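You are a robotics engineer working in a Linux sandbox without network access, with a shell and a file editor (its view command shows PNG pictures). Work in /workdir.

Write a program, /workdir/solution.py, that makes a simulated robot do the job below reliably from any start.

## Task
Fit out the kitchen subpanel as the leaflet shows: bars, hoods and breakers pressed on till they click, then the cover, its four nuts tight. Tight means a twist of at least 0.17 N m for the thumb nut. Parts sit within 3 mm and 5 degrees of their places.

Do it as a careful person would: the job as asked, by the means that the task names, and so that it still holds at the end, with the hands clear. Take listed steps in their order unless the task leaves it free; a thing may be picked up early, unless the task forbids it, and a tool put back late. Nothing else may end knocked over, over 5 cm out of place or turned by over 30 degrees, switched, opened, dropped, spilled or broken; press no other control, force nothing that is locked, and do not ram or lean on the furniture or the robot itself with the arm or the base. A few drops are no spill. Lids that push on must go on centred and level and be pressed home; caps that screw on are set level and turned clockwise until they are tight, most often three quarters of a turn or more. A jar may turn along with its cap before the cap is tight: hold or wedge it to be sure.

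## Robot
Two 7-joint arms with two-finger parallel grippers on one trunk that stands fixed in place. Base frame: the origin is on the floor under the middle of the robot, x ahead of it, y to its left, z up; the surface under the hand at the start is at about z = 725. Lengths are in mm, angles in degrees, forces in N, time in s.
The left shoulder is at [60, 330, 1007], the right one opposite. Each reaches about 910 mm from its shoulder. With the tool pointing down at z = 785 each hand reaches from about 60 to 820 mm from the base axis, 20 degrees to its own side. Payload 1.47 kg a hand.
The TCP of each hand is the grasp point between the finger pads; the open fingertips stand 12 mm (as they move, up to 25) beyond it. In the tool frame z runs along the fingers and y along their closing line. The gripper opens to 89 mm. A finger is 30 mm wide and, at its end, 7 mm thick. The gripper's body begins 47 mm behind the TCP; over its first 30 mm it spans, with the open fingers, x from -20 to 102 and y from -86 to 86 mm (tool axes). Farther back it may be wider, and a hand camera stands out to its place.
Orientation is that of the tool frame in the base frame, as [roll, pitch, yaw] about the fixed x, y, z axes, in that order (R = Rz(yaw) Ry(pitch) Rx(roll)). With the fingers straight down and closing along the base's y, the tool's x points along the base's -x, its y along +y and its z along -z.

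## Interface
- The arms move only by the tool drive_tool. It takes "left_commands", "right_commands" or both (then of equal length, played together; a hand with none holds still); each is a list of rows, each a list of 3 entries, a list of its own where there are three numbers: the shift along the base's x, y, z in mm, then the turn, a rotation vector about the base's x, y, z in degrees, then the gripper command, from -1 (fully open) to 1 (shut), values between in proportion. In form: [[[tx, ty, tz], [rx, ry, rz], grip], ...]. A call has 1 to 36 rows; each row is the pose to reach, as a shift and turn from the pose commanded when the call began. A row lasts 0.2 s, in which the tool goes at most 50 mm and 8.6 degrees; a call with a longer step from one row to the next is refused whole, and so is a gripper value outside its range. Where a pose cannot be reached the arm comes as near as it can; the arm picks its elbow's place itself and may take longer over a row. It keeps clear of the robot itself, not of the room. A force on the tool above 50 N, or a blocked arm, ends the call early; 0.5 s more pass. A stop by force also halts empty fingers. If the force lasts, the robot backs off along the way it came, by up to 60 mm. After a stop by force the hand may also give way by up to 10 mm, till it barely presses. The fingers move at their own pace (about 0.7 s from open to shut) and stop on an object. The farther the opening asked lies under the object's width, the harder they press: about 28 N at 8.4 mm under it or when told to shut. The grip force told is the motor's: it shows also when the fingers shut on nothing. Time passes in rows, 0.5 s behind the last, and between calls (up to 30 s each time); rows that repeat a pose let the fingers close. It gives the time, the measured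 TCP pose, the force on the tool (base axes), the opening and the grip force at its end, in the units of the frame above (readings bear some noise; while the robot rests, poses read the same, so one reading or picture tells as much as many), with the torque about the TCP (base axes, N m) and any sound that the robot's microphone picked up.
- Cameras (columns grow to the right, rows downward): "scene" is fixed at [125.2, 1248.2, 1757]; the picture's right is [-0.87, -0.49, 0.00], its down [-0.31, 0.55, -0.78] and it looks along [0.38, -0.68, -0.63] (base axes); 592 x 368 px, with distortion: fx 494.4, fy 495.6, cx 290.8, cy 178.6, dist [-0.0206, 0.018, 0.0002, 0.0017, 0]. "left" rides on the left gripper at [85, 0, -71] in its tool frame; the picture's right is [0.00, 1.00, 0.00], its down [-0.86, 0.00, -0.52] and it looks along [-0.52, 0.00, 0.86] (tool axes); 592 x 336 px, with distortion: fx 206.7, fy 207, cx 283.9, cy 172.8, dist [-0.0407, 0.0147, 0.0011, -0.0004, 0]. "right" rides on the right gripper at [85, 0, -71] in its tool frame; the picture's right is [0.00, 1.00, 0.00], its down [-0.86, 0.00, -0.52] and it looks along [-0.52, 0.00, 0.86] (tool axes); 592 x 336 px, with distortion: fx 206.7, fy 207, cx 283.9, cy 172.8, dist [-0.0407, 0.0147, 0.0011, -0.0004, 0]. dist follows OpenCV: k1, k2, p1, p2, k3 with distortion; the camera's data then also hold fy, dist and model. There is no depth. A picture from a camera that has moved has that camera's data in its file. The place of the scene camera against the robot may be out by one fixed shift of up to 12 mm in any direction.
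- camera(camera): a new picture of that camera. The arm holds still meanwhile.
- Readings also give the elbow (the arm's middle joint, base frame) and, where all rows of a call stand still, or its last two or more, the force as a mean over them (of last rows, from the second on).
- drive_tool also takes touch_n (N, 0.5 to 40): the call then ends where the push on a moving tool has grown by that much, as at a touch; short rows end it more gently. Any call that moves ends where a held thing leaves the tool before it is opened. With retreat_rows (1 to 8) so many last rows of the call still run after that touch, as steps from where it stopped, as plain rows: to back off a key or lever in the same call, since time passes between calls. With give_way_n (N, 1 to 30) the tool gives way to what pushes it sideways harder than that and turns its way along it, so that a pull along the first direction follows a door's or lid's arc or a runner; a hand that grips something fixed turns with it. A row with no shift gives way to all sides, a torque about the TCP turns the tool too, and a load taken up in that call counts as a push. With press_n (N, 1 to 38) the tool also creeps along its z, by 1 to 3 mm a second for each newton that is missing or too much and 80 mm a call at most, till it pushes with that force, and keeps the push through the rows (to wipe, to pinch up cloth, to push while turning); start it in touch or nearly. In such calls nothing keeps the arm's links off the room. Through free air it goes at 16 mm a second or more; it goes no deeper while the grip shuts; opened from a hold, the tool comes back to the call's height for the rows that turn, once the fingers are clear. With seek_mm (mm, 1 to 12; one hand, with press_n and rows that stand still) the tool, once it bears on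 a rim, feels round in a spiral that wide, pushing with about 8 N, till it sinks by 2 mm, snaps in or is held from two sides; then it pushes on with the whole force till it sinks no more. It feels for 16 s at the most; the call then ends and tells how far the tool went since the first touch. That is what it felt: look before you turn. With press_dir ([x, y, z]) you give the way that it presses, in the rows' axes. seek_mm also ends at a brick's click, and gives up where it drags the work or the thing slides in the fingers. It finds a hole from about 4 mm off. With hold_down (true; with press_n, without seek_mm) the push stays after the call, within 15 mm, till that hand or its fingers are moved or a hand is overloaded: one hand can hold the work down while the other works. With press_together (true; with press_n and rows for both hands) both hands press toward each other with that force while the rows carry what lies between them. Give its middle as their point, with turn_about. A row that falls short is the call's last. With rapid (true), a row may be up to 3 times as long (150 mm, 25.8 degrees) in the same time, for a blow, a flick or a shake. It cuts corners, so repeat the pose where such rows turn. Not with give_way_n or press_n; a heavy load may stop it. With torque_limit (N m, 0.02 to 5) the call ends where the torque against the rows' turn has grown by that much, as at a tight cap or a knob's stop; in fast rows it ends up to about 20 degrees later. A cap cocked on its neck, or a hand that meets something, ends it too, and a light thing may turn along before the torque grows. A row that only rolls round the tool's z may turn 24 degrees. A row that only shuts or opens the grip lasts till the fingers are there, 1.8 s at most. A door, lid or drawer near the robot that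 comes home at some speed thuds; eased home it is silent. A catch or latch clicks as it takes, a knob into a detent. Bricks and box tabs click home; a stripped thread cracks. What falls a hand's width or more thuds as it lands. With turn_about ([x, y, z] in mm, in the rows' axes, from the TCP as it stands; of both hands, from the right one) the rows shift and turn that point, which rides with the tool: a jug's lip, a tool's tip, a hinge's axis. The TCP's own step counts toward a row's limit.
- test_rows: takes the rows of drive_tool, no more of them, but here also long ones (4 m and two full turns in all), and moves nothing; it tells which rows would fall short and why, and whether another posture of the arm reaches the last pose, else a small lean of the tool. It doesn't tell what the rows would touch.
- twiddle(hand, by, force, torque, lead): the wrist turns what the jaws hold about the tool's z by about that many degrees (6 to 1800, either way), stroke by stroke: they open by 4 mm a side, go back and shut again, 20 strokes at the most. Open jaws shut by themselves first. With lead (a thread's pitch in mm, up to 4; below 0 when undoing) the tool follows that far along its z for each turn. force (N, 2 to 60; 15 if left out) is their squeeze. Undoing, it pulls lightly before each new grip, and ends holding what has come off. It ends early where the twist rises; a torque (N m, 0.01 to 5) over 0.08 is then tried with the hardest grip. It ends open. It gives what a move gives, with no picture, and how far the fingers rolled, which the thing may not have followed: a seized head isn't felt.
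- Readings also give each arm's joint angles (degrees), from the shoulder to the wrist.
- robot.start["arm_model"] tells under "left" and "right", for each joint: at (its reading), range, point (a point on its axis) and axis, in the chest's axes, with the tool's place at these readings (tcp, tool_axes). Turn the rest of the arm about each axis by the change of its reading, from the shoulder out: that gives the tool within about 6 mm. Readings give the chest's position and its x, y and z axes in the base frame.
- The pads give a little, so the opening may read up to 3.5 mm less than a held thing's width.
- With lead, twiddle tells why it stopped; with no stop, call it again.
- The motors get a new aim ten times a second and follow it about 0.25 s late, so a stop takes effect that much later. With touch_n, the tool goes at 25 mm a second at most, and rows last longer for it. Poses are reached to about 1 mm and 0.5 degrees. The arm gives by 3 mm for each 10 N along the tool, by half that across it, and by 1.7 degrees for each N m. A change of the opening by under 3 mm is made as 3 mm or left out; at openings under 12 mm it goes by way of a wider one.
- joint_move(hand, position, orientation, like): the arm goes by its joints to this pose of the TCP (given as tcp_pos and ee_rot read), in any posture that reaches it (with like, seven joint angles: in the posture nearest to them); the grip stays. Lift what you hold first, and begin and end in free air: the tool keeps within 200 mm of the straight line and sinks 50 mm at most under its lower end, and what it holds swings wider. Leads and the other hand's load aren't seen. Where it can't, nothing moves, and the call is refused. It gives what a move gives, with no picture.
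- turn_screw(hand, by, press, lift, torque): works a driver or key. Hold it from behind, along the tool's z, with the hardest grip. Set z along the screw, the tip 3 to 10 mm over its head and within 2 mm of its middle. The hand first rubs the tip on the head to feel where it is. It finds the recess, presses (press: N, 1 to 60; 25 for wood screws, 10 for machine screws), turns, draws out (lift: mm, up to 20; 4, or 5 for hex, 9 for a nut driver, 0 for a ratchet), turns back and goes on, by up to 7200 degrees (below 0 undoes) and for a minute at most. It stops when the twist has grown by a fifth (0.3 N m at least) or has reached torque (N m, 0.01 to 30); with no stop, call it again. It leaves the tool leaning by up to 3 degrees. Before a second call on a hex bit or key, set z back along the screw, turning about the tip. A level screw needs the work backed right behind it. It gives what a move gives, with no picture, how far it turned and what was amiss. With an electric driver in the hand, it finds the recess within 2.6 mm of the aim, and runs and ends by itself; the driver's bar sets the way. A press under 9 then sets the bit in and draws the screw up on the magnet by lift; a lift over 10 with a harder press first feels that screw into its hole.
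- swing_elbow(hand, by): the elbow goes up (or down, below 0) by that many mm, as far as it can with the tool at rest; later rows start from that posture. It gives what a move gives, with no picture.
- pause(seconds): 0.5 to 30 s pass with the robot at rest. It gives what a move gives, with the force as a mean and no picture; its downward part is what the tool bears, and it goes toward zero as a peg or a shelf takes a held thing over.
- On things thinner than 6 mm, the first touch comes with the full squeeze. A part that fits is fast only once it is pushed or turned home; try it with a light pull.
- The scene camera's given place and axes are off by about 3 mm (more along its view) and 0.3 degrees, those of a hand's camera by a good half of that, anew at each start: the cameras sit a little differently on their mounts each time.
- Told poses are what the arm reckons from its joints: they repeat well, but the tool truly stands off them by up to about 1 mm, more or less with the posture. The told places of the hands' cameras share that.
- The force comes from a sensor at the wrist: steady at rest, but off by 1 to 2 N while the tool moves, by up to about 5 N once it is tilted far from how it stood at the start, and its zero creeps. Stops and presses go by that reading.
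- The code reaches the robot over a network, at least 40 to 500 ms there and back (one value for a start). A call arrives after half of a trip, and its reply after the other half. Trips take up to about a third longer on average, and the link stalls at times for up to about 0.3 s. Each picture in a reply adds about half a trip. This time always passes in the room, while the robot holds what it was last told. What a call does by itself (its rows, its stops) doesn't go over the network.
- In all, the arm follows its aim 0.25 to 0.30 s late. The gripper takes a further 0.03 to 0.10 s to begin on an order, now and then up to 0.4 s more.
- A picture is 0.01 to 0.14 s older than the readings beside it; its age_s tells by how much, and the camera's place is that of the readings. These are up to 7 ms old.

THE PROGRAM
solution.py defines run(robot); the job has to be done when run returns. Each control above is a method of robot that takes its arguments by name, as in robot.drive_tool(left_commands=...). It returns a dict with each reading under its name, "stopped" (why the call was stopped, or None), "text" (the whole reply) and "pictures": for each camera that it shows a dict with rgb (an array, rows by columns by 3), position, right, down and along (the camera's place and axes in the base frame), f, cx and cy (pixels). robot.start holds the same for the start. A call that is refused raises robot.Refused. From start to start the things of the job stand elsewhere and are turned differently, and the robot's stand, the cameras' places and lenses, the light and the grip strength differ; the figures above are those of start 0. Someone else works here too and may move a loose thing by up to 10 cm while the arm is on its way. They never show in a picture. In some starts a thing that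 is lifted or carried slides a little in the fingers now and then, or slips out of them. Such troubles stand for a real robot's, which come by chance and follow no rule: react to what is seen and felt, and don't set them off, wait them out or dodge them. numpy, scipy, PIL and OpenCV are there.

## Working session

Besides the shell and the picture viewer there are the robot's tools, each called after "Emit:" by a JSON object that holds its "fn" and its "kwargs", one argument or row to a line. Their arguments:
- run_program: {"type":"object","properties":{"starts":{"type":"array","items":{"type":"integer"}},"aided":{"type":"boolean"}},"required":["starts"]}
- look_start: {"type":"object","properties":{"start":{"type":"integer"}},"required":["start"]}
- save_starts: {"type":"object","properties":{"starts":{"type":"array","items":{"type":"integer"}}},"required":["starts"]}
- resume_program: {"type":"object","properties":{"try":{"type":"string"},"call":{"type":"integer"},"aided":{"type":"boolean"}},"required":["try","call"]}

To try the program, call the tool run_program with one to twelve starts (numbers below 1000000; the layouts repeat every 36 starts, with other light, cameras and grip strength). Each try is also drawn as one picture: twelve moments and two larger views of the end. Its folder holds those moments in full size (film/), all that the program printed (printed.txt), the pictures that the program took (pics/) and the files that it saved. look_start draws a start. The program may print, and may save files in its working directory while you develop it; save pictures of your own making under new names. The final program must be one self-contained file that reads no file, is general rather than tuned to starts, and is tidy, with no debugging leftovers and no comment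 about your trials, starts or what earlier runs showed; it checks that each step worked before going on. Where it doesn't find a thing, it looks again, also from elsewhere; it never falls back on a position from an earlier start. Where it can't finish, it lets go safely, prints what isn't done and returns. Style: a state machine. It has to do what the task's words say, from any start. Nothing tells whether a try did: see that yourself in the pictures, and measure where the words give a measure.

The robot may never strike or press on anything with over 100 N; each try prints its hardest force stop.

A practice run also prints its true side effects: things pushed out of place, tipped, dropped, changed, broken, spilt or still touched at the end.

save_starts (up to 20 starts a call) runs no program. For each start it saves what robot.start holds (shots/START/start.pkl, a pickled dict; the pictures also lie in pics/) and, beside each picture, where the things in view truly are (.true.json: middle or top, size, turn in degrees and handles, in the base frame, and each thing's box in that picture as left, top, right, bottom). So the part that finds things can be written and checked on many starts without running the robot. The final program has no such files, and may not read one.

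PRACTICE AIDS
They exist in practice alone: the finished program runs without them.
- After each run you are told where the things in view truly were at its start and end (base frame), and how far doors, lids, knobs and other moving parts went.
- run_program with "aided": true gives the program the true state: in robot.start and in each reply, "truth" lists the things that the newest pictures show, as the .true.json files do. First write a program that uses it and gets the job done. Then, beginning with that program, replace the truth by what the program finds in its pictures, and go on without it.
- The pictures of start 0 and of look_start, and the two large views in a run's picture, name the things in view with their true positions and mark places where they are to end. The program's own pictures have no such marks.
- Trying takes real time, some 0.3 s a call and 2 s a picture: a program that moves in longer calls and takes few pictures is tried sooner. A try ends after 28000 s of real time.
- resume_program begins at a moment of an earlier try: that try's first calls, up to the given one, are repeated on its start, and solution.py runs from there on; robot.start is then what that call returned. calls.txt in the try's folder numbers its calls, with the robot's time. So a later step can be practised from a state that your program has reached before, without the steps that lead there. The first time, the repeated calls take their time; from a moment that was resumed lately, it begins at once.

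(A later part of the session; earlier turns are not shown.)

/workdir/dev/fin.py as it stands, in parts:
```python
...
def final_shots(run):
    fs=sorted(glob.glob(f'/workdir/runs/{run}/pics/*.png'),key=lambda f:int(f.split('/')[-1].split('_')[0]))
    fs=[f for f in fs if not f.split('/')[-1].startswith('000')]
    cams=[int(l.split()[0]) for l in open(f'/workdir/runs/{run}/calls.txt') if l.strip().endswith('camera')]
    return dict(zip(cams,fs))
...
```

```bash
cd /workdir && cat src/p4.py
```

```text
# ---------------------------------------------------------------- the hands

CARRY_HEIGHT = BENCH + 96
PLAY = 12
MOST_SLIDE = 25


class Setback(Exception):
    """A step did not work: the hands withdraw and the bench is surveyed anew."""


def upright_tool(at, camera_side=0.0, lean=0.0):
    """The tool pointing down with its camera toward a heading, and leaning toward the camera."""
    return shift(at) @ spin(camera_side) @ frame((180, 0, 0)) @ frame((0, lean, 0))


def subdivided(poses, step=40.0, turn=7.5):
    """Poses along a path, after its first, that are no farther apart than a step and a turn."""
    poses = np.asarray(poses)
    turns = turn_of(poses[1:] @ inverse(poses[:-1]))
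    shifts = np.diff(poses[:, :3, 3], axis=0)
    lengths = np.maximum(norm(shifts, axis=1) / step, norm(turns, axis=1) / turn) + 1e-6
    marks = np.append(0, lengths.cumsum())
    along = np.interp(np.linspace(0, marks[-1], int(marks[-1]) + 2)[1:], marks, np.arange(len(marks)))
    index = np.minimum(along.astype(int), len(turns) - 1)
    part = (along - index)[:, None]
    result = frame(turns[index] * part) @ poses[index]
    result[:, :3, 3] = poses[index, :3, 3] + shifts[index] * part
    return result


class Hand:
    """One arm with its gripper and camera. Both hands share the robot's latest readings."""

    def __init__(self, robot, name, readings):
        self.robot, self.name, self.readings = robot, name, readings
        self.side = 1 if name == "left" else -1
        self.shoulder = np.add(readings["chest position"], (60, self.side * 330, 0))
        self.home = upright_tool((400, 40 + self.side * 540, 940))
        self.other = self.load = self.grasp = self.wood = None
        self.command, self.clicks, self.sag, self.offset = -1.0, 0, 0, np.zeros(3)

    def reading(self, name):
        return np.array(self.readings[f"{self.name}_{name}"], float)

    @property
    def pose(self):
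        pose = shift(self.reading("tcp_pos"))
        pose[:3, :3] = Rotation.from_euler("xyz", self.reading("ee_rot"), degrees=True).as_matrix()
        return pose

    @property
    def body(self):
        """The boxes of the hand and its load, in the tool frame; the load also as far out as it may have sagged."""
        load = self.load.shape.boxes.at(inverse(self.grasp.pose)) if self.load else Boxes()
        return gripper(self.reading("opening")) + load + (load.at(shift(self.sag * Z)) if self.sag else Boxes())

    def call(self, control, **arguments):
        reply = getattr(self.robot, control)(**arguments)
        self.readings.update(reply)
        heard = str(reply.get("heard"))
        self.clicks += heard.count("snap") + heard.count("click") - heard.count("pop")
        if self.load:
            self.load.pose = self.pose @ inverse(self.grasp.pose)
        return reply

    def hold(self, thing, grasp):
        self.load, self.grasp, self.sag = thing, grasp, 10 * thing.shape.large
        thing.pose = self.pose @ inverse(grasp.pose)

    def holds(self, width):
        return -4.5 < self.reading("opening") - width < 3

    # The arm is reckoned as lying in the plane of its shoulder and the tool's axis.

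    def outward(self, at, axis):
        line = at - self.shoulder
        return line - (line * axis).sum(-1, keepdims=True) * axis

    def roll(self, tools):
        outward = self.outward(tools[..., :3, 3], tools[..., :3, 2])
        return -heading(np.einsum("...i,...ij->...j", outward, tools[..., :3, :3]))

    def strain(self, tools):
        """How awkward the tool's poses are for the arm; infinite out of reach."""
        at, axis = tools[..., :3, 3], tools[..., :3, 2]
        across, along = norm(self.outward(at, axis), axis=-1), ((at - self.shoulder) * axis).sum(-1)
        wrist, roll, tilt = np.hypot(across - 76, along - 247), np.abs(self.roll(tools)), tilt_of(tools)
        strain = 3 * ramp(wrist, 590, 636) ** 2 + 3 * ramp(wrist, 360, 260) ** 2 + 3 * ramp(across, 330, 170)
        strain += roll / 200 + 3 * ramp(roll + tilt / 2, 110, 165) + (tilt / 30) ** 2
        fine = (wrist < 636) & (wrist > 260) & (across > 170) & (roll + tilt / 2 < 165) & (tilt < 62)
        return np.where(fine, strain, np.inf)

    def between(self, start, goal):
        """Poses from one to the other, along which the wrist stays within its range."""
        part = np.linspace(0, 1, 25)[:, None]
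        at, axis = ((1 - part) * start[:3, k] + part * goal[:3, k] for k in (3, 2))
        first = self.roll(start)
        if abs(first) > 140 and np.allclose(start, self.pose):
            wrist = -self.side * self.reading("joint angles")[6]
            first = wrist + wrap(first - wrist)
        axis = unit(axis)
        return from_axes(unit(self.outward(at, axis)), axis, at) @ spin(np.linspace(first, self.roll(goal), 25))

    def route(self, start, goal, obstacles):
        """A path that rises over the things on the bench and keeps off the obstacles, as a list of legs."""
        body, middle = self.body, (start[:3, 3] + goal[:3, 3]) / 2
        needed = min(15, body.gap([start, goal], obstacles).min() - 1)
        for detour in (None, (500, middle[1], middle[2]), (470, self.side * 330, 900)):
            stops = [start, goal]
            if detour is not None:
                stops[1:1] = [self.moved(start, detour), self.moved(goal, detour)]
            path = np.concatenate([self.between(first, second) for first, second in zip(stops, stops[1:])])
            path = raised(path, np.maximum(CARRY_HEIGHT - body.lowest(path), 0))
            if body.gap(path, obstacles).min() > needed:
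                legs = [[start, path[0]], path, [path[-1], goal]]
                return [leg for leg in legs if not np.allclose(leg[0], leg[-1], atol=1e-3) or leg is path]
        raise Setback(f"no free way for the {self.name} hand")

    def moved(self, tool, at):
        """The tool at another place, with the same roll and lean."""
        return from_axes(unit(self.outward(np.array(at), tool[:3, 2])), tool[:3, 2], at) @ spin(self.roll(tool))

    def rows(self, start, poses):
        rows, last = [], np.zeros(3)
        for pose, turn in zip(poses, turn_of(poses @ inverse(start))):
            last = min(turn, turn - 360 * unit(turn), key=lambda vector: norm(vector - last))
            rows.append([(pose[:3, 3] - start[:3, 3]).tolist(), last.tolist(), self.command])
        return {f"{self.name}_commands": rows}

    def can_reach(self, *goals):
        """Whether the robot says that the tool can go to these poses, one after the other."""
        stops = [self.pose, *goals]
        path = np.concatenate([self.between(first, second)[3::3] for first, second in zip(stops, stops[1:])])
        return f"{self.name} hand would fall short" not in self.robot.test_rows(**self.rows(stops[0], path))

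    def drive(self, poses, **options):
        """Follows the poses; tells why it was stopped, if it was."""
        start = self.pose
        for first in range(0, len(poses), 36):
            stopped = self.call("drive_tool", **self.rows(start, poses[first:first + 36]), **options)["stopped"]
            if self.load and "left the tool" in str(stopped):
                raise Setback(f"the {self.load.shape.name} slipped out")
            if stopped:
                return stopped
            start = poses[first:first + 36][-1]
        return None

    def follow(self, legs, step=40.0):
        """Moves through free air, with a rest at each corner and a short last step for a precise landing."""
        goal = legs[-1][-1]
        poses = np.concatenate([[self.pose]] + [np.concatenate([subdivided(leg, step), leg[-1:]]) for leg in legs])[:-1]
        stopped = self.drive(np.concatenate([poses[1:-1], subdivided(poses[-2:], 6, 1.5)[-2:]]))
        if stopped:
            raise Setback(stopped)
        self.check_arrival(goal, 15)

    def check_arrival(self, goal, slack):
        if norm(self.pose[:3, 3] - goal[:3, 3]) > slack or norm(turn_of(self.pose @ inverse(goal))) > 5:
            raise Setback(f"the {self.name} hand fell short")

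    def unwind(self):
        """Takes the hand home by the arm's joints, into the plainest posture, if there is a way."""
        at = self.home[:3, 3]
        like = [-self.side * heading(at - self.shoulder), -15, 0, 130, 0, 60, -self.side * float(self.roll(self.home))]
        angles = Rotation.from_matrix(self.home[:3, :3]).as_euler("xyz", degrees=True)
        with suppress(self.robot.Refused):
            self.call("joint_move", hand=self.name, position=at.tolist(), orientation=angles.tolist(), like=like)

    def move(self, goal):
        self.follow([[self.pose, goal]], 25.0)

    def feel(self, *path, force=4.0):
        """Moves slowly along the path, up to a touch; tells whether there was one."""
        touched = bool(self.drive(subdivided([self.pose, *path], 4.8), touch_n=force))
        if not touched:
            self.check_arrival(path[-1], 5)
        return touched

    def stay(self, rows=1, **options):
        return self.drive(np.tile(self.pose, (rows, 1, 1)), **options)

    def aim_fingers(self, opening):
        """Sets the opening that the fingers take on during the next move."""
        self.command = float(np.clip(1 - 2 * opening / FULLY_OPEN, -1, 1))

    def set_fingers(self, opening):
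        self.aim_fingers(opening)
        self.stay()

    def let_go(self, play=PLAY):
        width, self.load = self.grasp.width, None
        self.set_fingers(width + play)

    def bear(self, force, rows=5, **options):
        """Presses straight down with a force, giving way sideways."""
        return self.stay(rows, press_n=force, press_dir=[0, 0, -1], **(options or {"give_way_n": 1}))

    def sinks(self, force):
        """Bears down for a moment; tells whether the tool has got any deeper."""
        before = self.pose[2, 3]
        self.bear(force)
        return self.pose[2, 3] < before - 3

    def press(self, force, clicks):
        """Presses down until there have been that many clicks or up to the force, and eases off again."""
        for target in (12, 22, 30, 38):
            if self.clicks < clicks:
                self.bear(min(force, target))
        for _ in range(5):
            push = self.reading("contact_force")[2]
            if self.clicks >= clicks or push > force - 3:
                break
            self.drive(np.tile(raised(self.pose, -0.2 * (force - push) - 0.6), (2, 1, 1)))
        self.ease()

    def ease(self):
        """Lets a push on the work die away, slowly enough to give way sideways."""
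        for target in np.arange(min(self.reading("contact_force")[2] - 9, 38), 3, -9):
            self.bear(float(target), 2)
        self.bear(1.5, 4)

    def view(self, picture, tool, hands):
        distance = (np.abs((inverse(hands.poses) @ np.append(picture["position"], 1))[:, :3]) - hands.halves).max(1)
        hands = Boxes(hands.poses[distance > 12], hands.halves[distance > 12])
        return View(picture, tool[:3, :3] @ self.offset, hands, self.wood)

    def shoot(self):
        """A picture, with the tool's pose and the boxes of both hands at that moment."""
        picture = self.call("camera", camera=self.name)["pictures"][self.name]
        own, other = (gripper(hand.reading("opening")).at(hand.pose) for hand in (self, self.other))
        return picture, self.pose, own + other

    def look(self):
        return self.view(*self.shoot())
```

```bash
cd /workdir && cat src/p2.py
```

```text
# ---------------------------------------------------------------- the things of the job

COLOURS = ("black", "grey", "dull", "metal", "green", "yellow", "brass", "blue", "red", "wood")
BLACK = COLOURS.index("black")
UPRIGHT, UPSIDE_DOWN = (0, 0, 0), (180, 0, 0)
X_DOWN, X_UP, Y_UP, Y_DOWN = (0, 90, 0), (0, -90, 0), (90, 0, 0), (-90, 0, 0)
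ON_TOGGLE, ON_RIM = [(-159, 0, 0), (144, 0, 0)], (0, -50, 0)


@dataclass
class Solid:
    """A box or an upright cylinder. `edges` tells which of its edges show well: all, upper, top or none."""
    x: tuple
    y: tuple
    z: tuple
    colour: str = None
    edges: str = "all"
    weight: float = 1.0
    round: bool = False

    @property
    def span(self):
        return np.sort(np.array([self.x, self.y, self.z], float))

    @property
    def flat(self):
        return np.ptp(self.z) < 0.5

    def holds(self, points):
        low, high = self.span.T
        inside = ((points > low) & (points < high)).all(1)
        if self.round:
            inside &= norm(points[:, :2] - (low + high)[:2] / 2, axis=1) < (high - low)[0] / 2
        return inside


@dataclass
class Pinch:
    """Two faces to hold a thing by: their axis, their places on it, and points to aim the fingertips at.

    lean: how far the hand may lean while it fits the thing, if the pinch serves for that.
    """
    axis: int
    span: tuple
    aims: list
    lean: float = -1


@dataclass
class Grasp:
    """The tool's pose in a thing's frame, and the thing's width between the fingers."""
    pose: np.ndarray
    width: float
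    cost: float = 0.0
    fits: bool = False


def about(middle, half):
    return middle - half, middle + half


def peg(x, y, radius, z, colour=None, edges="top", weight=1.0):
    return Solid(about(x, radius), about(y, radius), z, colour, edges, weight, True)


def cells(low, high, step):
    count = max(1, round((high - low) / step))
    return low + (np.arange(count) + 0.5) * (high - low) / count


class Shape:
    """A model of solids with its origin in the middle of its foot.

    rests: the turns in which it can lie; symmetry: how often it repeats round its z; colour: its main
    colour; push: the height at which fingertips press it home, and their opening; match: the share
    of its area that has to show the right colour.
    """

    DIRECTIONS = np.stack([np.cos(2.39996 * np.arange(120)), np.sin(2.39996 * np.arange(120)), np.zeros(120)], 1)
    DIRECTIONS[:, 2] = np.tan(np.arcsin(cells(-1, 1, 2 / 120)))
    DIRECTIONS /= norm(DIRECTIONS, axis=1)[:, None]

    def __init__(self, name, colour, solids, step, rests=(UPRIGHT,), symmetry=1, pinches=(), push=None, match=0.65):
        self.name, self.colour, self.solids, self.step = name, colour, solids, step
        self.symmetry, self.pinches, self.push, self.match = symmetry, pinches, push, match
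        bodies = [solid for solid in solids if not solid.flat]
        self.boxes = Boxes.spanning([solid.span for solid in bodies])
        self.tints = [COLOURS.index(solid.colour or "metal") for solid in bodies]
        slimming = [np.ptp(solid.x) * 0.11 * solid.round * (X + Y) + 0.15 for solid in bodies]
        self.cores = self.boxes.grown(-np.array(slimming))
        spans = np.array([solid.span for solid in solids if solid.colour])
        self.bounds = Boxes.spanning([np.stack([spans[..., 0].min(0), spans[..., 1].max(0)], 1)])
        self.middle = self.bounds.poses[0, :3, 3]
        self.radius = norm(self.bounds.halves)
        self.small, self.large = self.radius < 30, self.radius > 100
        self.berth = 6 if self.large else 12 if self.small else 24
        self.rests = frame(rests) @ shift(-self.middle)
        self.rests[:, 2, 3] += BENCH - Boxes.spanning(spans).lowest(self.rests)
        self.turns = spin(np.arange(symmetry) * 360 / symmetry)

    def holds(self, points):
        return np.any([solid.holds(points) for solid in self.solids], 0)

    def settled(self, pose):
        """The pose with the shape resting on the bench."""
        rests = (self.rests[:, None] @ self.turns).reshape(-1, 4, 4)
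        rest = rests[(rests[:, 2, :3] @ pose[2, :3]).argmax()]
        turn = pose @ inverse(rest)
        angle = heading(turn[:2, 0] + turn[1::-1, 1] * (1, -1))
        return frame(angle * Z, apply(pose, self.middle) * (X + Y)) @ rest

    def joined(self, part, at):
        """This shape with a part fitted at a place."""
        solids = [replace(solid, x=at[0] + solid.span[0], y=at[1] + solid.span[1], z=at[2] + solid.span[2])
                  for solid in part.solids]
        return Shape(self.name, part.colour if part.large else self.colour, self.solids + solids, self.step)

    @cached_property
    def grasps(self):
        """The ways to hold it, from all sides of each pinch."""
        grasps = []
        for pinch in self.pinches:
            width, across = np.ptp(pinch.span), np.eye(3)[pinch.axis]
            first = from_axes(np.cross(across, np.roll(across, 1)), np.roll(across, 1), (0, 0, 0))
            turns = frame(np.multiply.outer(np.arange(0, 360, 15), across)) @ first
            aims = [aim + across * (np.mean(pinch.span) - across @ aim) for aim in pinch.aims]
            poses = np.array([shift(aim) @ backed(turns @ spin(flip), back) for aim in aims for flip in (0, 180)
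                              for back in fingertip(width) - np.array([-4, 0, 4, 7])]).reshape(-1, 4, 4)
            pads = [grid(steps(14, 2), [side * (width / 2 - 1.5)], fingertip(width) - np.arange(1.5, 32, 2))
                    for side in (1, -1)]
            for pose in poses[gripper(width + 3, width + 14).gap(poses, self.boxes) > 1.2]:
                touching = [pad[self.holds(apply(pose, pad))] for pad in pads]
                area = 4 * min(map(len, touching))
                if area >= 48:
                    lever = norm((apply(inverse(pose), self.middle) - touching[0].mean(0))[[0, 2]])
                    cost = 250 / area + lever / 25 + abs(touching[0][:, 0].mean()) / 10
                    grasps.append(Grasp(pose, width, cost, tilt_of(pose) < pinch.lean + 0.5))
        return grasps

    @cached_property
    def skin(self):
        """Samples of the surface: points, normals, colours, and their area as seen from each direction."""
        rows = []
        for solid in filter(lambda solid: solid.colour, self.solids):
            span = solid.span
            size = np.ptp(span, axis=1)
            step = min(self.step, np.sort(size)[1] / 2) if solid.weight > 1 else self.step
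            tail = solid.weight, COLOURS.index(solid.colour)
            for axis, side in itertools.product(range(3), (0, 1)):
                if (solid.flat and (axis, side) != (2, 1)) or (solid.round and axis < 2):
                    continue
                points = grid(*[span[k, side:side + 1] if k == axis else cells(*span[k], step) for k in range(3)])
                normal, area = np.eye(3)[axis] * (2 * side - 1), size.prod() / size[axis] / len(points)
                rows += [(*point, *normal, area, *tail) for point in points[solid.holds(points - 0.01 * normal)]]
            if solid.round and not solid.flat:
                wall = grid(cells(0, 2 * np.pi, 2 * step / size[0]), cells(*span[2], step))
                for angle, z in wall:
                    normal = np.array([np.cos(angle), np.sin(angle), 0])
                    point = span.mean(1) * (X + Y) + normal * size[0] / 2 + z * Z
                    rows.append((*point, *normal, np.pi * size[0] * size[2] / len(wall), *tail))
        rows = np.array(rows, np.float32)
        rows = rows[~self.holds(rows[:, :3] + 0.05 * rows[:, 3:6])]
        points, normals = rows[:, :3], rows[:, 3:6]
        visible = np.array([~self.cores.hide(1e4 * direction, points) | (normals @ direction < 0.15)
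                            for direction in self.DIRECTIONS])
        return points, normals, rows[:, 8], visible * rows[:, 6] * rows[:, 7]

    @cached_property
    def edges(self):
        """Samples of the edges: points and directions."""
        points, directions, step = [], [], self.step / 2
        for solid in filter(lambda solid: solid.edges != "none", self.solids):
            span = solid.span
            if solid.round:
                radius = np.ptp(solid.x) / 2
                angle = cells(0, 2 * np.pi, min(0.5, step / radius))
                out = np.stack([np.cos(angle), np.sin(angle), 0 * angle], 1)
                for z in span[2] if solid.edges == "all" else span[2, 1:]:
                    points.append(span.mean(1) * (X + Y) + radius * out + z * Z)
                    directions.append(np.cross(Z, out))
                continue
            for axis, ends in itertools.product(range(3), itertools.product((0, 1), (0, 1))):
                across = [k for k in range(3) if k != axis]
                top = axis < 2 and ends[1]
                wanted = top or solid.edges == "all" or (solid.edges == "upper" and axis == 2)
                if not wanted or (solid.flat and not top) or np.ptp(span[axis]) < 4:
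                    continue
                line = np.tile(cells(span[axis, 0] + 0.7, span[axis, 1] - 0.7, step)[:, None], 3)
                line[:, across] = span[across, ends]
                probes = Boxes.CORNERS[::2, :2] @ np.eye(3)[across] * 0.3
                line = line[solid.flat | (sum(self.holds(line + probe) for probe in probes) % 2 == 1)]
                points.append(line)
                directions.append(np.tile(np.eye(3)[axis], (len(line), 1)))
        return np.concatenate(points), np.concatenate(directions)

    @cached_property
    def edges_seen(self):
        """Which samples of the edges show from each direction."""
        return np.array([~self.cores.hide(1e4 * direction, self.edges[0]) for direction in self.DIRECTIONS])


def breaker(name, colour, width, controls):
    side = about(0, width / 2)
    solids = [Solid(side, (-38, 38), (0, 46), colour), Solid(side, (-22, 22), (46, 58), colour), *controls]
    pinches = [Pinch(1, (-22, 22), [(x, 0, 52) for x in (0, -5, 5)], 30), Pinch(1, (-38, 38), [(0, 0, 14), (0, 0, 28)]),
               Pinch(0, side, [(0, 0, 34)]), Pinch(2, (0, 46), [(0, -40, 0), (0, 40, 0)])]
    return Shape(name, colour, solids, 6, (UPRIGHT, X_UP, X_DOWN, Y_UP, Y_DOWN, *ON_TOGGLE), 1, pinches, (46, 54))


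def bar(name, colour, length, screws):
    half = length / 2
    solids = [Solid((-half, half), (-9, 9), (0, 14), colour), Solid((4 - half, half - 4), (-5, 5), (14, 21), "metal")]
    solids += [peg(x, 0, 2.9, (21, 22)) for x in cells(5 - half, half - 5, (length - 10) / screws)]
    solids += [Solid((6 - half, half - 6), (-4, 4), (21, 21.3), None, "none")]
    middle, ends = [(x, 0, 7) for x in (0, -12, 12)], [(x, 0, 7) for x in (8 - half, half - 8)]
    pinches = [Pinch(1, (-9, 9), middle, 15), Pinch(1, (-9, 9), ends), Pinch(1, (-5, 5), [(0, 0, 15.5)], 0),
               Pinch(2, (0, 22), middle[:1] + ends)] + [Pinch(0, (-half, half), [(0, 0, 7)])] * (length < 76)
    return Shape(name, colour, solids, 4, (UPRIGHT, Y_UP), 2, pinches, (22, 0), 0.45)


def enclosure():
    solids = [Solid((-157.3, 157.3), (-102.3, 102.3), (0, 3), "black", "none"),
              Solid((-130, 128), (-80, 10), (3, 15.5), "black", "none"),
              Solid((-100, 125), (-23, -3), (15.5, 17), "red", "none", 3)]
    for side in (1, -1):
        solids += [Solid((-160, 160), (side * 102.3, side * 105), (0, 65), "dull", "upper"),
                   Solid((side * 157.3, side * 160), (-102.3, 102.3), (0, 65), "dull", "upper")]
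    for x, y in STUDS:
        a, b = np.sign([x, y])
        solids += [Solid((a * 130, a * 157.3), (b * 74.5, b * 102.3), (62, 65), "grey", "top"),
                   peg(x, y, 3, (65, 77.5))]
    for x, y in LUGS:
        solids += [Solid(about(x, 11), about(y, 11), (3, 35.5), "black", "none"),
                   Solid(about(x, 8), about(y, 8), (35.5, 50.5), "grey", "top")]
    for x, half, pins in POSTS:
        solids += [Solid(about(x, half), about(53, 9), (3, 34), "black", "top"),
                   peg(x - pins, 53, 3, (34, 43)), peg(x + pins, 53, 3, (34, 43))]
    solids += [Solid((-77.9, 125.3), about(y, 2.4), (3, 26), "dull", "top") for y in (7.7, -77.7)]
    solids += [Solid(about(slot(k), 0.8), about(-12.5, 8), (17, 31), "red", "top") for k in range(1, 9)]
    return Shape("enclosure", "black", solids, 12)


def cover():
    solids = [Solid((-160, 160), y, (0, 2), "grey", "top") for y in ((-105, -58.5), (-11.4, 105))]
    solids += [Solid(x, (-58.5, -11.4), (0, 2), "grey", "top") for x in ((-160, -79.6), (126.8, 160))]
    solids += [Solid((-35, 35), (4.1, 18.1), (2, 28), "black", "none", 2), Solid((-75, 75), (60, 80), (2, 2.2))]
    solids += [peg(x, y, 3.6, (2, 2.1)) for x, y in STUDS]
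    pinches = [Pinch(1, (4.1, 18.1), [(0, 0, 10)], 15), Pinch(0, (-35, 35), [(0, 11.1, 10)], 15)]
    return Shape("cover", "grey", solids, 12, pinches=pinches)


def slot(number):
    return -65.0 + 25.4 * (number - 1)


STUDS = [(-143, -88), (143, 88), (143, -88), (-143, 88)]
LUGS = [(-116, -11), (-116, -59)]
POSTS = [(-55, 50, 35), (65, 36, 22)]
LABEL = Solid((-9, 9), (-20, -11), (58, 58.2), "grey", "top", 2)
ENCLOSURE, COVER = enclosure(), cover()
LEAFLET = Shape("leaflet", "grey", [Solid((-211, 211), (0, 3), (0, 302), "grey"),
                                    Solid((-211, 211), (3, 150), (0, 302), None, "none")], 16, [(-30, 0, 0)], match=0.1)
NEUTRAL_BAR, GROUND_BAR = bar("neutral bar", "grey", 100, 8), bar("ground bar", "green", 72, 6)
SINGLE = breaker("single breaker", "black", 24.7, [Solid((-6, 6), (-9, -1), (58, 67), "blue", "all", 4), LABEL])
DOUBLE = breaker("double breaker", "black", 50.1, [Solid((-19, 19), (-9, -1), (58, 67), "red", "all", 4), LABEL])
GROUND_FAULT = breaker("ground fault breaker", "grey", 24.7, [
    Solid((-6, 6), (-9, -1), (58, 67), "black", "all", 4), Solid((-6.5, 6.5), (8, 17), (58, 60.5), "yellow", "top", 4)])
BREAKERS = SINGLE, DOUBLE, GROUND_FAULT
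HOOD = Shape("hood", "yellow", [Solid((-11.5, 11.5), (-11.5, 11.5), (0, 19), "yellow")],
             4, (UPRIGHT, X_UP, UPSIDE_DOWN), 4,
             [Pinch(1, (-11.5, 11.5), [(x, 0, 10) for x in (0, -7, 7)], 15),
              Pinch(1, (-11.5, 11.5), grid([0, -7, 7], [0], [3, 16])), Pinch(2, (0, 19), [(0, 0, 0)])], (19, 0))
NUT = Shape("nut", "brass", [peg(0, 0, 11.55, (6, 16), "brass", "all"), peg(0, 0, 7, (0, 6), "brass", "all"),
                             peg(0, 0, 3.2, (16, 16.1)), peg(0, 0, 3.2, (-0.1, 0))],
            3, (UPRIGHT, ON_RIM, X_UP, UPSIDE_DOWN), 12,
            [Pinch(1, (-12, 12), [(0, 0, 11)], 0), Pinch(1, (-12, 12), grid([-10, -3.5, 3.5, 10], [0], [6, 10, 16])),
             Pinch(2, (0, 16), [(0, 0, 0)])])

# The leaflet's steps: each part with the place of its foot in the enclosure.
STEPS = [
    [(NEUTRAL_BAR, (POSTS[0][0], 53, 34)), (GROUND_BAR, (POSTS[1][0], 53, 34))],
    [(HOOD, (x, y, 35.5)) for x, y in LUGS],
    [(DOUBLE, (slot(1.5), -35, 16))],
    [(GROUND_FAULT, (slot(k), -35, 16)) for k in (3, 6)],
    [(SINGLE, (slot(k), -35, 16)) for k in (4, 5, 7, 8)],
    [(COVER, (0, 0, 63.5))],
    [(NUT, (x, y, 65.5)) for x, y in STUDS],
]


@dataclass(eq=False)
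class Thing:
    """A thing of the job, with its pose while that is known. It is astray if it has fallen onto other things."""
    shape: Shape
    pose: np.ndarray = None
    astray: bool = False

    @property
    def middle(self):
        return apply(self.pose, self.shape.middle)

    @property
    def rests(self):
        """The poses in which to put it down.

        A stray is only turned a little toward the nearest rest. A nut that lies upside down can't be taken
        with much lean, so it is let go on the edge of its rim, from where it tips onto its side.
        """
        if self.astray:
            turn = turn_of(self.shape.settled(self.pose) @ inverse(self.pose))
            poses = frame([unit(turn) * min(norm(turn), 30)]) @ shift(-self.middle) @ self.pose
        elif self.shape is NUT and self.pose[2, 2] < -0.9:
            poses = frame([(0, -105, 0), UPSIDE_DOWN]) @ shift(-self.shape.middle)
        else:
            return self.shape.rests
        return raised(poses, BENCH - self.shape.bounds.lowest(poses))


def boxes_of(things, kind="boxes"):
    return sum((getattr(thing.shape, kind).at(thing.pose) for thing in things if thing.pose is not None), Boxes())
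```

```bash
cd /workdir && cp -r src src_v10 && cat dev/w4.py && cat dev/w2.py && cat dev/lib.py && cat dev/build.py && ls runs | tail -30
```

```text
exec(open('/workdir/dev/fin.py').read())
job,views,F=final_survey('040_start146')
detect([job.panel], [], views); detect(job.things[1:], [job.panel], views)
t=job.loose[0]; s=t.shape; print(t.middle,t.pose[:3,2],t.pose[2,:3])
m=Matcher(views,boxes_of(o for o in job.things if o is not t)); vs=m.best_views(t.middle); bl=m.others.grown(-.5)
for g in m.guesses(s,t.middle,vs):
    gain,seen,whole=m.score(s,g[None],vs)[:,0]; p,met=align(s,g,vs,bl,LYING)
    print(g[:3,2].round(1),f'share {(gain+seen)/2/max(seen,.4*whole):.2f} whole {whole:.0f} met {met:.2f}',[round(align(s,p,[v],bl,CAMERA_PLAY)[1],2) for v in vs],apply(p,s.middle))
v=final_view(job,F[30],34)
for roll in (0,180,90,270):
    Q=t.pose@frame(roll*X,s.middle)@shift(-s.middle); Q=raised(Q,BENCH-s.bounds.lowest(Q)); N,mm=align(s,Q,[v],bl,LYING,tries=level_moves(5,1,steps(2,1)*np.degrees(1.5/s.radius))); print(roll,Q[:3,2],round(mm,2),[round(align(s,N,[w],bl,CAMERA_PLAY)[1],2) for w in vs])
# brass at the screws
cases=pickle.load(open('/tmp/barcases.pkl','rb')); import collections
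S={'neutral bar':NEUTRAL_BAR,'ground bar':GROUND_BAR}; res=collections.defaultdict(list)
def screws(s): return np.array([(np.mean(x.x),0,22) for x in s.solids if x.round])
def brass(s,P,v):
    pts=apply(P,screws(s)); ok=v.shows(pts)&~v.hands.hide(v.eye,pts)
    if not ok.any(): return np.nan,0,0
    red,light,blue=np.log(v.rgb/v.bench+.04).transpose(2,0,1)
    g=sample(cv2.erode((blue-red).astype(np.float32),np.ones((5,5))),v.project(pts[ok])[None])[0]
    return np.median(g),ok.sum(),unit(v.eye-pts[ok].mean(0))@P[:3,2]
for run,n,kind,name,met in cases:
    if kind not in('pick0','pick1','hand_over1','hand_over2','insert0'): continue
    d=shot(run,n); v=d['view']; s=S[name]; P=[p for m,p in d['things'] if m==name][0]
    P=align(s,P,[v],Boxes(),(2,2,2,.5,.5,.5),tries=grid(steps(3,1),steps(3,1),steps(2,1),[0],[0],[0]))[0]
    res[kind,name,'up' if P[2,2]>.9 and kind[0]=='p' else ''].append((*brass(s,P,v),brass(s,P@frame(180*X,s.middle)@shift(-s.middle),v)[0]))
for k,r in sorted(res.items()):
    r=np.array(r); print(k,len(r),'cool at screws',np.nanpercentile(r[:,0],[0,50,90,100]).round(2).tolist(),'n',r[:,1].min(),'facing %.2f'%r[:,2].mean(),'flipped',np.nanpercentile(r[:,3],[0,10,50,100]).round(2).tolist())
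"""Collects the close-ups of bars from logged runs: (kind, shape name, pose, view data)."""
exec(open('/workdir/dev/lib.py').read())
import re
out=[]
for f in sorted(glob.glob('/workdir/runs/0[2-4]*/log.txt')):
    run=f.split('/')[-2]; st=None; k=0; cur=[]; name=None
    for l in open(f):
        m=re.match(r'== (\d+) (\w+)',l)
        if m: st=m.group(2); k=0
        if l.startswith('PLAN'): name=' '.join(l.split()[1:3]); cur=[]
        m=re.match(r'   align a(\d+)_(neutral|ground) met (\S+)',l)
        if m and name in('neutral bar','ground bar') and st in('pick','hand_over','insert','put_down'):
            cur.append((run,int(m.group(1)),f'{st}{k}',name,float(m.group(3)))); k+=1
        if l.startswith('==') and st=='leave': out+=cur; cur=[]
pickle.dump(out,open('/tmp/barcases.pkl','wb'))
import collections; print(collections.Counter((c[2],c[3]) for c in out))
d=shot(*out[0][:2]); print(d.keys(), out[0])
import sys,glob,pickle,time
exec(''.join(open(f'/workdir/src/p{k}.py').read() for k in range(1,7))+open('/workdir/dev/tail.py').read())
class R:
    Refused=KeyError
    start={'chest position':[0,0,1007.],'left_tcp_pos':[400,580,940],'right_tcp_pos':[400,-500,940],'left_ee_rot':[180,0,0],'right_ee_rot':[180,0,0],'left_opening':50,'right_opening':50}
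    def test_rows(s,**k): return {}
Job.park=lambda s,h:None
def state(run,n):
    job,name=load(sorted(glob.glob(f'/workdir/runs/{run}/j{n:04d}_*.pkl'))[0],R()); job.hands[0].readings.update(R.start); return job
def shot(run,n):
    d=load(f'/workdir/runs/{run}/s{n:04d}.pkl',R()); h=Hand(R(),d['hand'],R.start); h.offset,h.wood=d['offset'],d['wood']; d['view']=h.view(*d['shot']); d['tool']=d['shot'][1]; return d
def gam(v): return (255*(np.clip(v.rgb,0,255)[...,::-1]/255)**.7).astype(np.uint8)
def crop(v,c,n=70,z=3,im=None):
    return cv2.resize(cv2.getRectSubPix(gam(v),(n,n),tuple(map(float,v.project(np.array(c,float))))),None,fx=z,fy=z,interpolation=cv2.INTER_CUBIC)
import sys
src=''.join(open(f'/workdir/src/p{k}.py').read() for k in range(1,7))
a=dict(x.split('=',1) for x in sys.argv[1:])
if 'final' not in a:
    src+=open('/workdir/dev/tail.py').read()+f"RESUME = {a.get('resume')!r}\nSTOP = lambda job: {a.get('stop','()')}\n"
if 'script' in a: src+=open(a['script']).read()
open(a.get('out','/workdir/solution.py'),'w').write(src)
034_start130
034_start131
034_start132
034_start133
034_start134
034_start135
034_start136
034_start137
034_start138
034_start139
034_start140
034_start141
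035_start137
036_start136
037_start138
038_start139
039_start130
040_start142
040_start143
040_start144
040_start145
040_start146
040_start147
040_start148
040_start149
040_start150
040_start151
040_start152
040_start153
041_start146
```

```bash
cd /workdir && ls runs/040_start146 | head; sed -n 30,75p runs/040_start146/calls.txt | cut -c1-260; ls runs/041_start146 | head -50
```

```text
calls.txt
film
film.png
pics
printed.txt
solution.py
30 75.8 s camera
31 80.3 s drive_tool
32 81.8 s drive_tool
33 82.2 s camera
34 85.9 s drive_tool
35 86.2 s camera
36 90.3 s drive_tool
37 92.1 s drive_tool
38 92.5 s camera
39 96.2 s drive_tool
40 97.5 s drive_tool
41 98.8 s drive_tool
42 99.2 s camera
43 101.5 s drive_tool
44 104.8 s drive_tool
45 108.5 s joint_move
46 112.5 s drive_tool
47 112.8 s camera
48 116.2 s drive_tool
49 116.5 s camera
50 118.1 s drive_tool
51 120.0 s drive_tool
52 137.1 s drive_tool
53 138.1 s drive_tool
54 138.5 s camera
55 140.1 s drive_tool
56 142.0 s drive_tool
57 153.3 s drive_tool
58 154.6 s drive_tool
59 154.9 s camera
60 156.5 s drive_tool
61 158.4 s drive_tool
62 160.3 s drive_tool
63 171.0 s drive_tool
64 172.9 s drive_tool
65 174.8 s drive_tool
66 176.7 s drive_tool
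67 178.6 s drive_tool
68 179.8 s drive_tool
69 181.1 s drive_tool
70 182.4 s drive_tool
71 184.1 s drive_tool
72 185.8 s drive_tool
73 187.3 s drive_tool
74 188.8 s drive_tool
75 191.1 s drive_tool
a0030_neutral.jpg
a0033_neutral.jpg
a0035_neutral.jpg
a0038_neutral.jpg
a0042_neutral.jpg
a0047_enclosure.jpg
a0047_neutral.jpg
a0049_enclosure.jpg
a0049_neutral.jpg
calls.txt
film
film.png
j0000_survey.pkl
j0024_choose.pkl
j0028_pick.pkl
j0033_hand_over.pkl
j0043_insert.pkl
j0051_press.pkl
j0055_leave.pkl
j0057_choose.pkl
log.txt
pics
printed.txt
s0004.pkl
s0006.pkl
s0008.pkl
s0010.pkl
s0014.pkl
s0016.pkl
s0018.pkl
s0020.pkl
s0022.pkl
s0024.pkl
s0030.pkl
s0033.pkl
s0035.pkl
s0038.pkl
s0042.pkl
s0047.pkl
s0049.pkl
solution.py
```

```bash
cd /workdir && cat dev/fin.py && cat dev/tail.py | head -80 && ls runs/040_start146/pics | head -30
```

```text
"""Views of a final-file try, rebuilt from its pictures."""
exec(open('/workdir/dev/lib.py').read())
import json
def final_shots(run):
    fs=sorted(glob.glob(f'/workdir/runs/{run}/pics/*.png'),key=lambda f:int(f.split('/')[-1].split('_')[0]))
    fs=[f for f in fs if not f.split('/')[-1].startswith('000')]
    cams=[int(l.split()[0]) for l in open(f'/workdir/runs/{run}/calls.txt') if l.strip().endswith('camera')]
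    return dict(zip(cams,fs))
def load_shot(f,opening=88.8):
    d=json.load(open(f[:-3]+'json')); d['rgb']=cv2.imread(f)[...,::-1]
    A=np.array([d['right'],d['down'],d['along']]).T; B=np.array([[0,1,0],[-.8556,0,-.5176],[-.5176,0,.8556]]).T
    Rm=Rotation.from_matrix(A@B.T).as_matrix(); T=np.eye(4); T[:3,:3]=Rm; T[:3,3]=d['position']-Rm@CAMERA[:3]
    return d,T,gripper(opening).at(T)
def final_survey(run):
    F=final_shots(run); job=Job(R()); views=[]; fs=list(F.values())[:10]
    for hand in job.hands[::-1]:
        shots=[load_shot(f) for f in fs if hand.name in f]
        hand.offset = np.median([OpenFingers.camera_offset(picture, tool) for picture, tool, _ in shots], 0)
        hand.wood = np.median([np.log(rgb[0] / rgb[2]) for rgb in (hand.view(*shot).bench + 5 for shot in shots)])
        views += [hand.view(*shot) for shot in shots]
    return job,views,F
def final_view(job,f,opening): return job.hands['right' in f].view(*load_shot(f,opening))


# ================= development only
import pickle, sys, os, time, traceback
np.set_printoptions(precision=1, suppress=True, linewidth=200)
LOG = None
def log(*a):
    print(*a, file=LOG or sys.stdout, flush=True)
class Proxy:
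    def __init__(s, robot, n=0): s._r, s.n, s.start, s.Refused, s.last = robot, n, robot.start, robot.Refused, robot.start
    def __getattr__(s, name):
        def f(**kw):
            s.n += 1
            try: r = getattr(s._r, name)(**kw)
            except s.Refused as e: log(s.n, 'REFUSED', name, e); raise
            if name == 'test_rows':
                if 'every row' not in r['text']: log(s.n, 'test', r['text'][:260].replace('\n', ' | '))
                return r
            s.last = r
            if name == 'camera': return r
            h = kw.get('hand') or ('left' if 'left_commands' in kw else 'right'); rows = kw.get(h + '_commands', [])
            opt = {k: v for k, v in kw.items() if not k.endswith('commands') and k not in ('hand', 'press_dir', 'like', 'position', 'orientation')}
            extra = [l for l in r['text'].split('\n') if not l.startswith(('left', 'right', 'chest', 't:'))]
            log(f"{s.n} t{r['t']:.0f} {h[0]} {name[:5]}{len(rows)}", opt or '', np.array(r[h + '_tcp_pos']), 'F', np.array(r[h + '_contact_force']), 'T', r[h + '_ft_torque'], 'o', r[h + '_opening'], 'q', [int(q) for q in r[h + '_joint angles']], ' | '.join(extra))
            return r
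        return f
def _named(): return {k: v for k, v in globals().items() if isinstance(v, (type, Shape)) and (isinstance(v, Shape) or v.__module__ == Job.__module__)}
def dump(obj, path):
    ids = {id(v): k for k, v in _named().items()}
    class P(pickle.Pickler):
        def persistent_id(s, o): return 'ROBOT' if isinstance(o, Proxy) else 'REF' if isinstance(o, type) and o.__name__ == 'Refused' else ids.get(id(o))
    with open(path, 'wb') as f: P(f).dump(obj)
def load(path, robot=None):
    class U(pickle.Unpickler):
        def persistent_load(s, k): return robot if k == 'ROBOT' else getattr(robot, 'Refused', KeyError) if k == 'REF' else globals()[k]
    return U(open(path, 'rb')).load()
_align = align; STATE = {'n': 0, 'quiet': False, 'job': None}
TRUE = {'enclosure': 'subpanel enclosure', 'cover': 'panel cover', 'hood': 'lug hood', 'nut': 'thumb nut'}
def overlay(view, model, pose, blockers, Zm=2):
    im = cv2.resize((255 * (np.clip(view.rgb, 0, 255)[..., ::-1] / 255) ** .7).astype(np.uint8), None, fx=Zm, fy=Zm, interpolation=cv2.INTER_CUBIC)
    P = apply(pose, model.edges[0]); P = P[view.shows(P)]
    if len(P): P = P[~(blockers + view.hands + model.cores.at(pose)).hide(view.eye, P)]
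    for q in view.project(P): cv2.circle(im, tuple(np.round((q * Zm + (Zm - 1) / 2) * 16).astype(int)), 10, (0, 255, 0), -1, cv2.LINE_AA, 4)
    return im
def align(model, pose, views, blockers, spread, axes=np.eye(3), tries=None):
    new, met = _align(model, pose, views, blockers, spread, axes, tries)
    job = STATE['job']
    if job and tries is not None and isinstance(model, Shape) and len(views) == 1:
        robot = job.hands[0].robot; STATE['n'] += 1; c = apply(new, model.middle)
        th = [t for t in robot.last.get('truth') or [] if t['name'] == TRUE.get(model.name, model.name)]
        e = min([c - t['centre'] for t in th], key=norm) if th else ''
        name = f"a{robot.n:04d}_{model.name.split()[0]}"
        log('   align', name, f'met {met:.2f}', 'moved', (c - apply(pose, model.middle)) @ axes, turn_of(new @ inverse(pose)) @ axes, 'err', e if len(e) == 0 or model.name == 'enclosure' else e @ axes, f'yaw {heading(new[:3, 0]):.2f}', (lambda t: (t['yaw'], t['tilt']))(min(th, key=lambda t: norm(c - t['centre']))) if th else '')
        cv2.imwrite(name + '.jpg', overlay(views[0], model, new, blockers))
    return new, met
_find_stray = find_stray
def find_stray(shape, backdrops, obstacles, place, misses=()):
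    merit, pose = _find_stray(shape, backdrops, obstacles, place, misses); job = STATE['job']
    if job and pose is not None:
        c = apply(pose, shape.middle); robot = job.hands[0].robot
        th = [t for t in robot.last.get('truth') or [] if t['name'] == TRUE.get(shape.name, shape.name)]
        log('   stray', shape.name, f'merit {merit:.2f}', c, 'err', min([c - t['centre'] for t in th], key=norm) if th else '')
        v = min((b.view for b in backdrops), key=lambda v: norm(v.project(c) - (296, 130)))
        cv2.imwrite(f'f{robot.n:04d}_{shape.name.split()[0]}.jpg', overlay(v, shape, pose, Boxes()))
    return merit, pose
_shoot = Hand.shoot
def shoot(self):
    r = _shoot(self)
    if STATE['job']: dump(dict(shot=r, hand=self.name, offset=self.offset, wood=self.wood, truth=self.robot.last.get('truth'), things=[(t.shape.name, t.pose) for t in STATE['job'].things], steps=STATE['job'].steps), f's{self.robot.n:04d}.pkl')
    return r
Hand.shoot = shoot
def describe(p):
    d = lambda T: f"{T[:3, 3]} tilt {tilt_of(T):.0f}"
    s = f"PLAN {p.thing.shape.name} {p.hand.name} cost {p.cost:.1f} w{p.grasp.width:.0f} at {d(p.pose @ p.grasp.pose)} up {p.pose[2, :3]} -> "
    if p.site is not None: s += f"HO {p.site[:3, 3]} g2 {p.second.pose[:3, 3]} "
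    return s + f"{p.seat} {d(p.goal @ (p.second or p.grasp).pose)} up {p.goal[2, :3]}"
def run(robot):
    global LOG
    LOG = open('log.txt', 'w'); robot = Proxy(robot)
    if RESUME and robot.start.get('t', 0) > 1:
000_left.json
000_left.png
000_right.json
000_right.png
000_scene.json
000_scene.png
005_right.json
005_right.png
008_right.json
008_right.png
010_right.json
010_right.png
013_right.json
013_right.png
018_left.json
018_left.png
021_left.json
021_left.png
023_left.json
023_left.png
026_left.json
026_left.png
028_left.json
028_left.png
031_left.json
031_left.png
039_right.json
039_right.png
043_right.json
043_right.png
```

```bash
cd /workdir && export OMP_NUM_THREADS=1 OPENBLAS_NUM_THREADS=1 && cat > dev/w5.py <<'E'
exec(open('/workdir/dev/fin.py').read())
F=final_shots('040_start146'); G=final_shots('041_start146')
rows=[]
for D in (F,G):
    rows.append(np.hstack([cv2.imread(D[k]) for k in (30,38,47)]))
cv2.imwrite('/workdir/v/w5.png',np.vstack(rows))
E
python3 dev/w5.py
```

```text
(no output)
```

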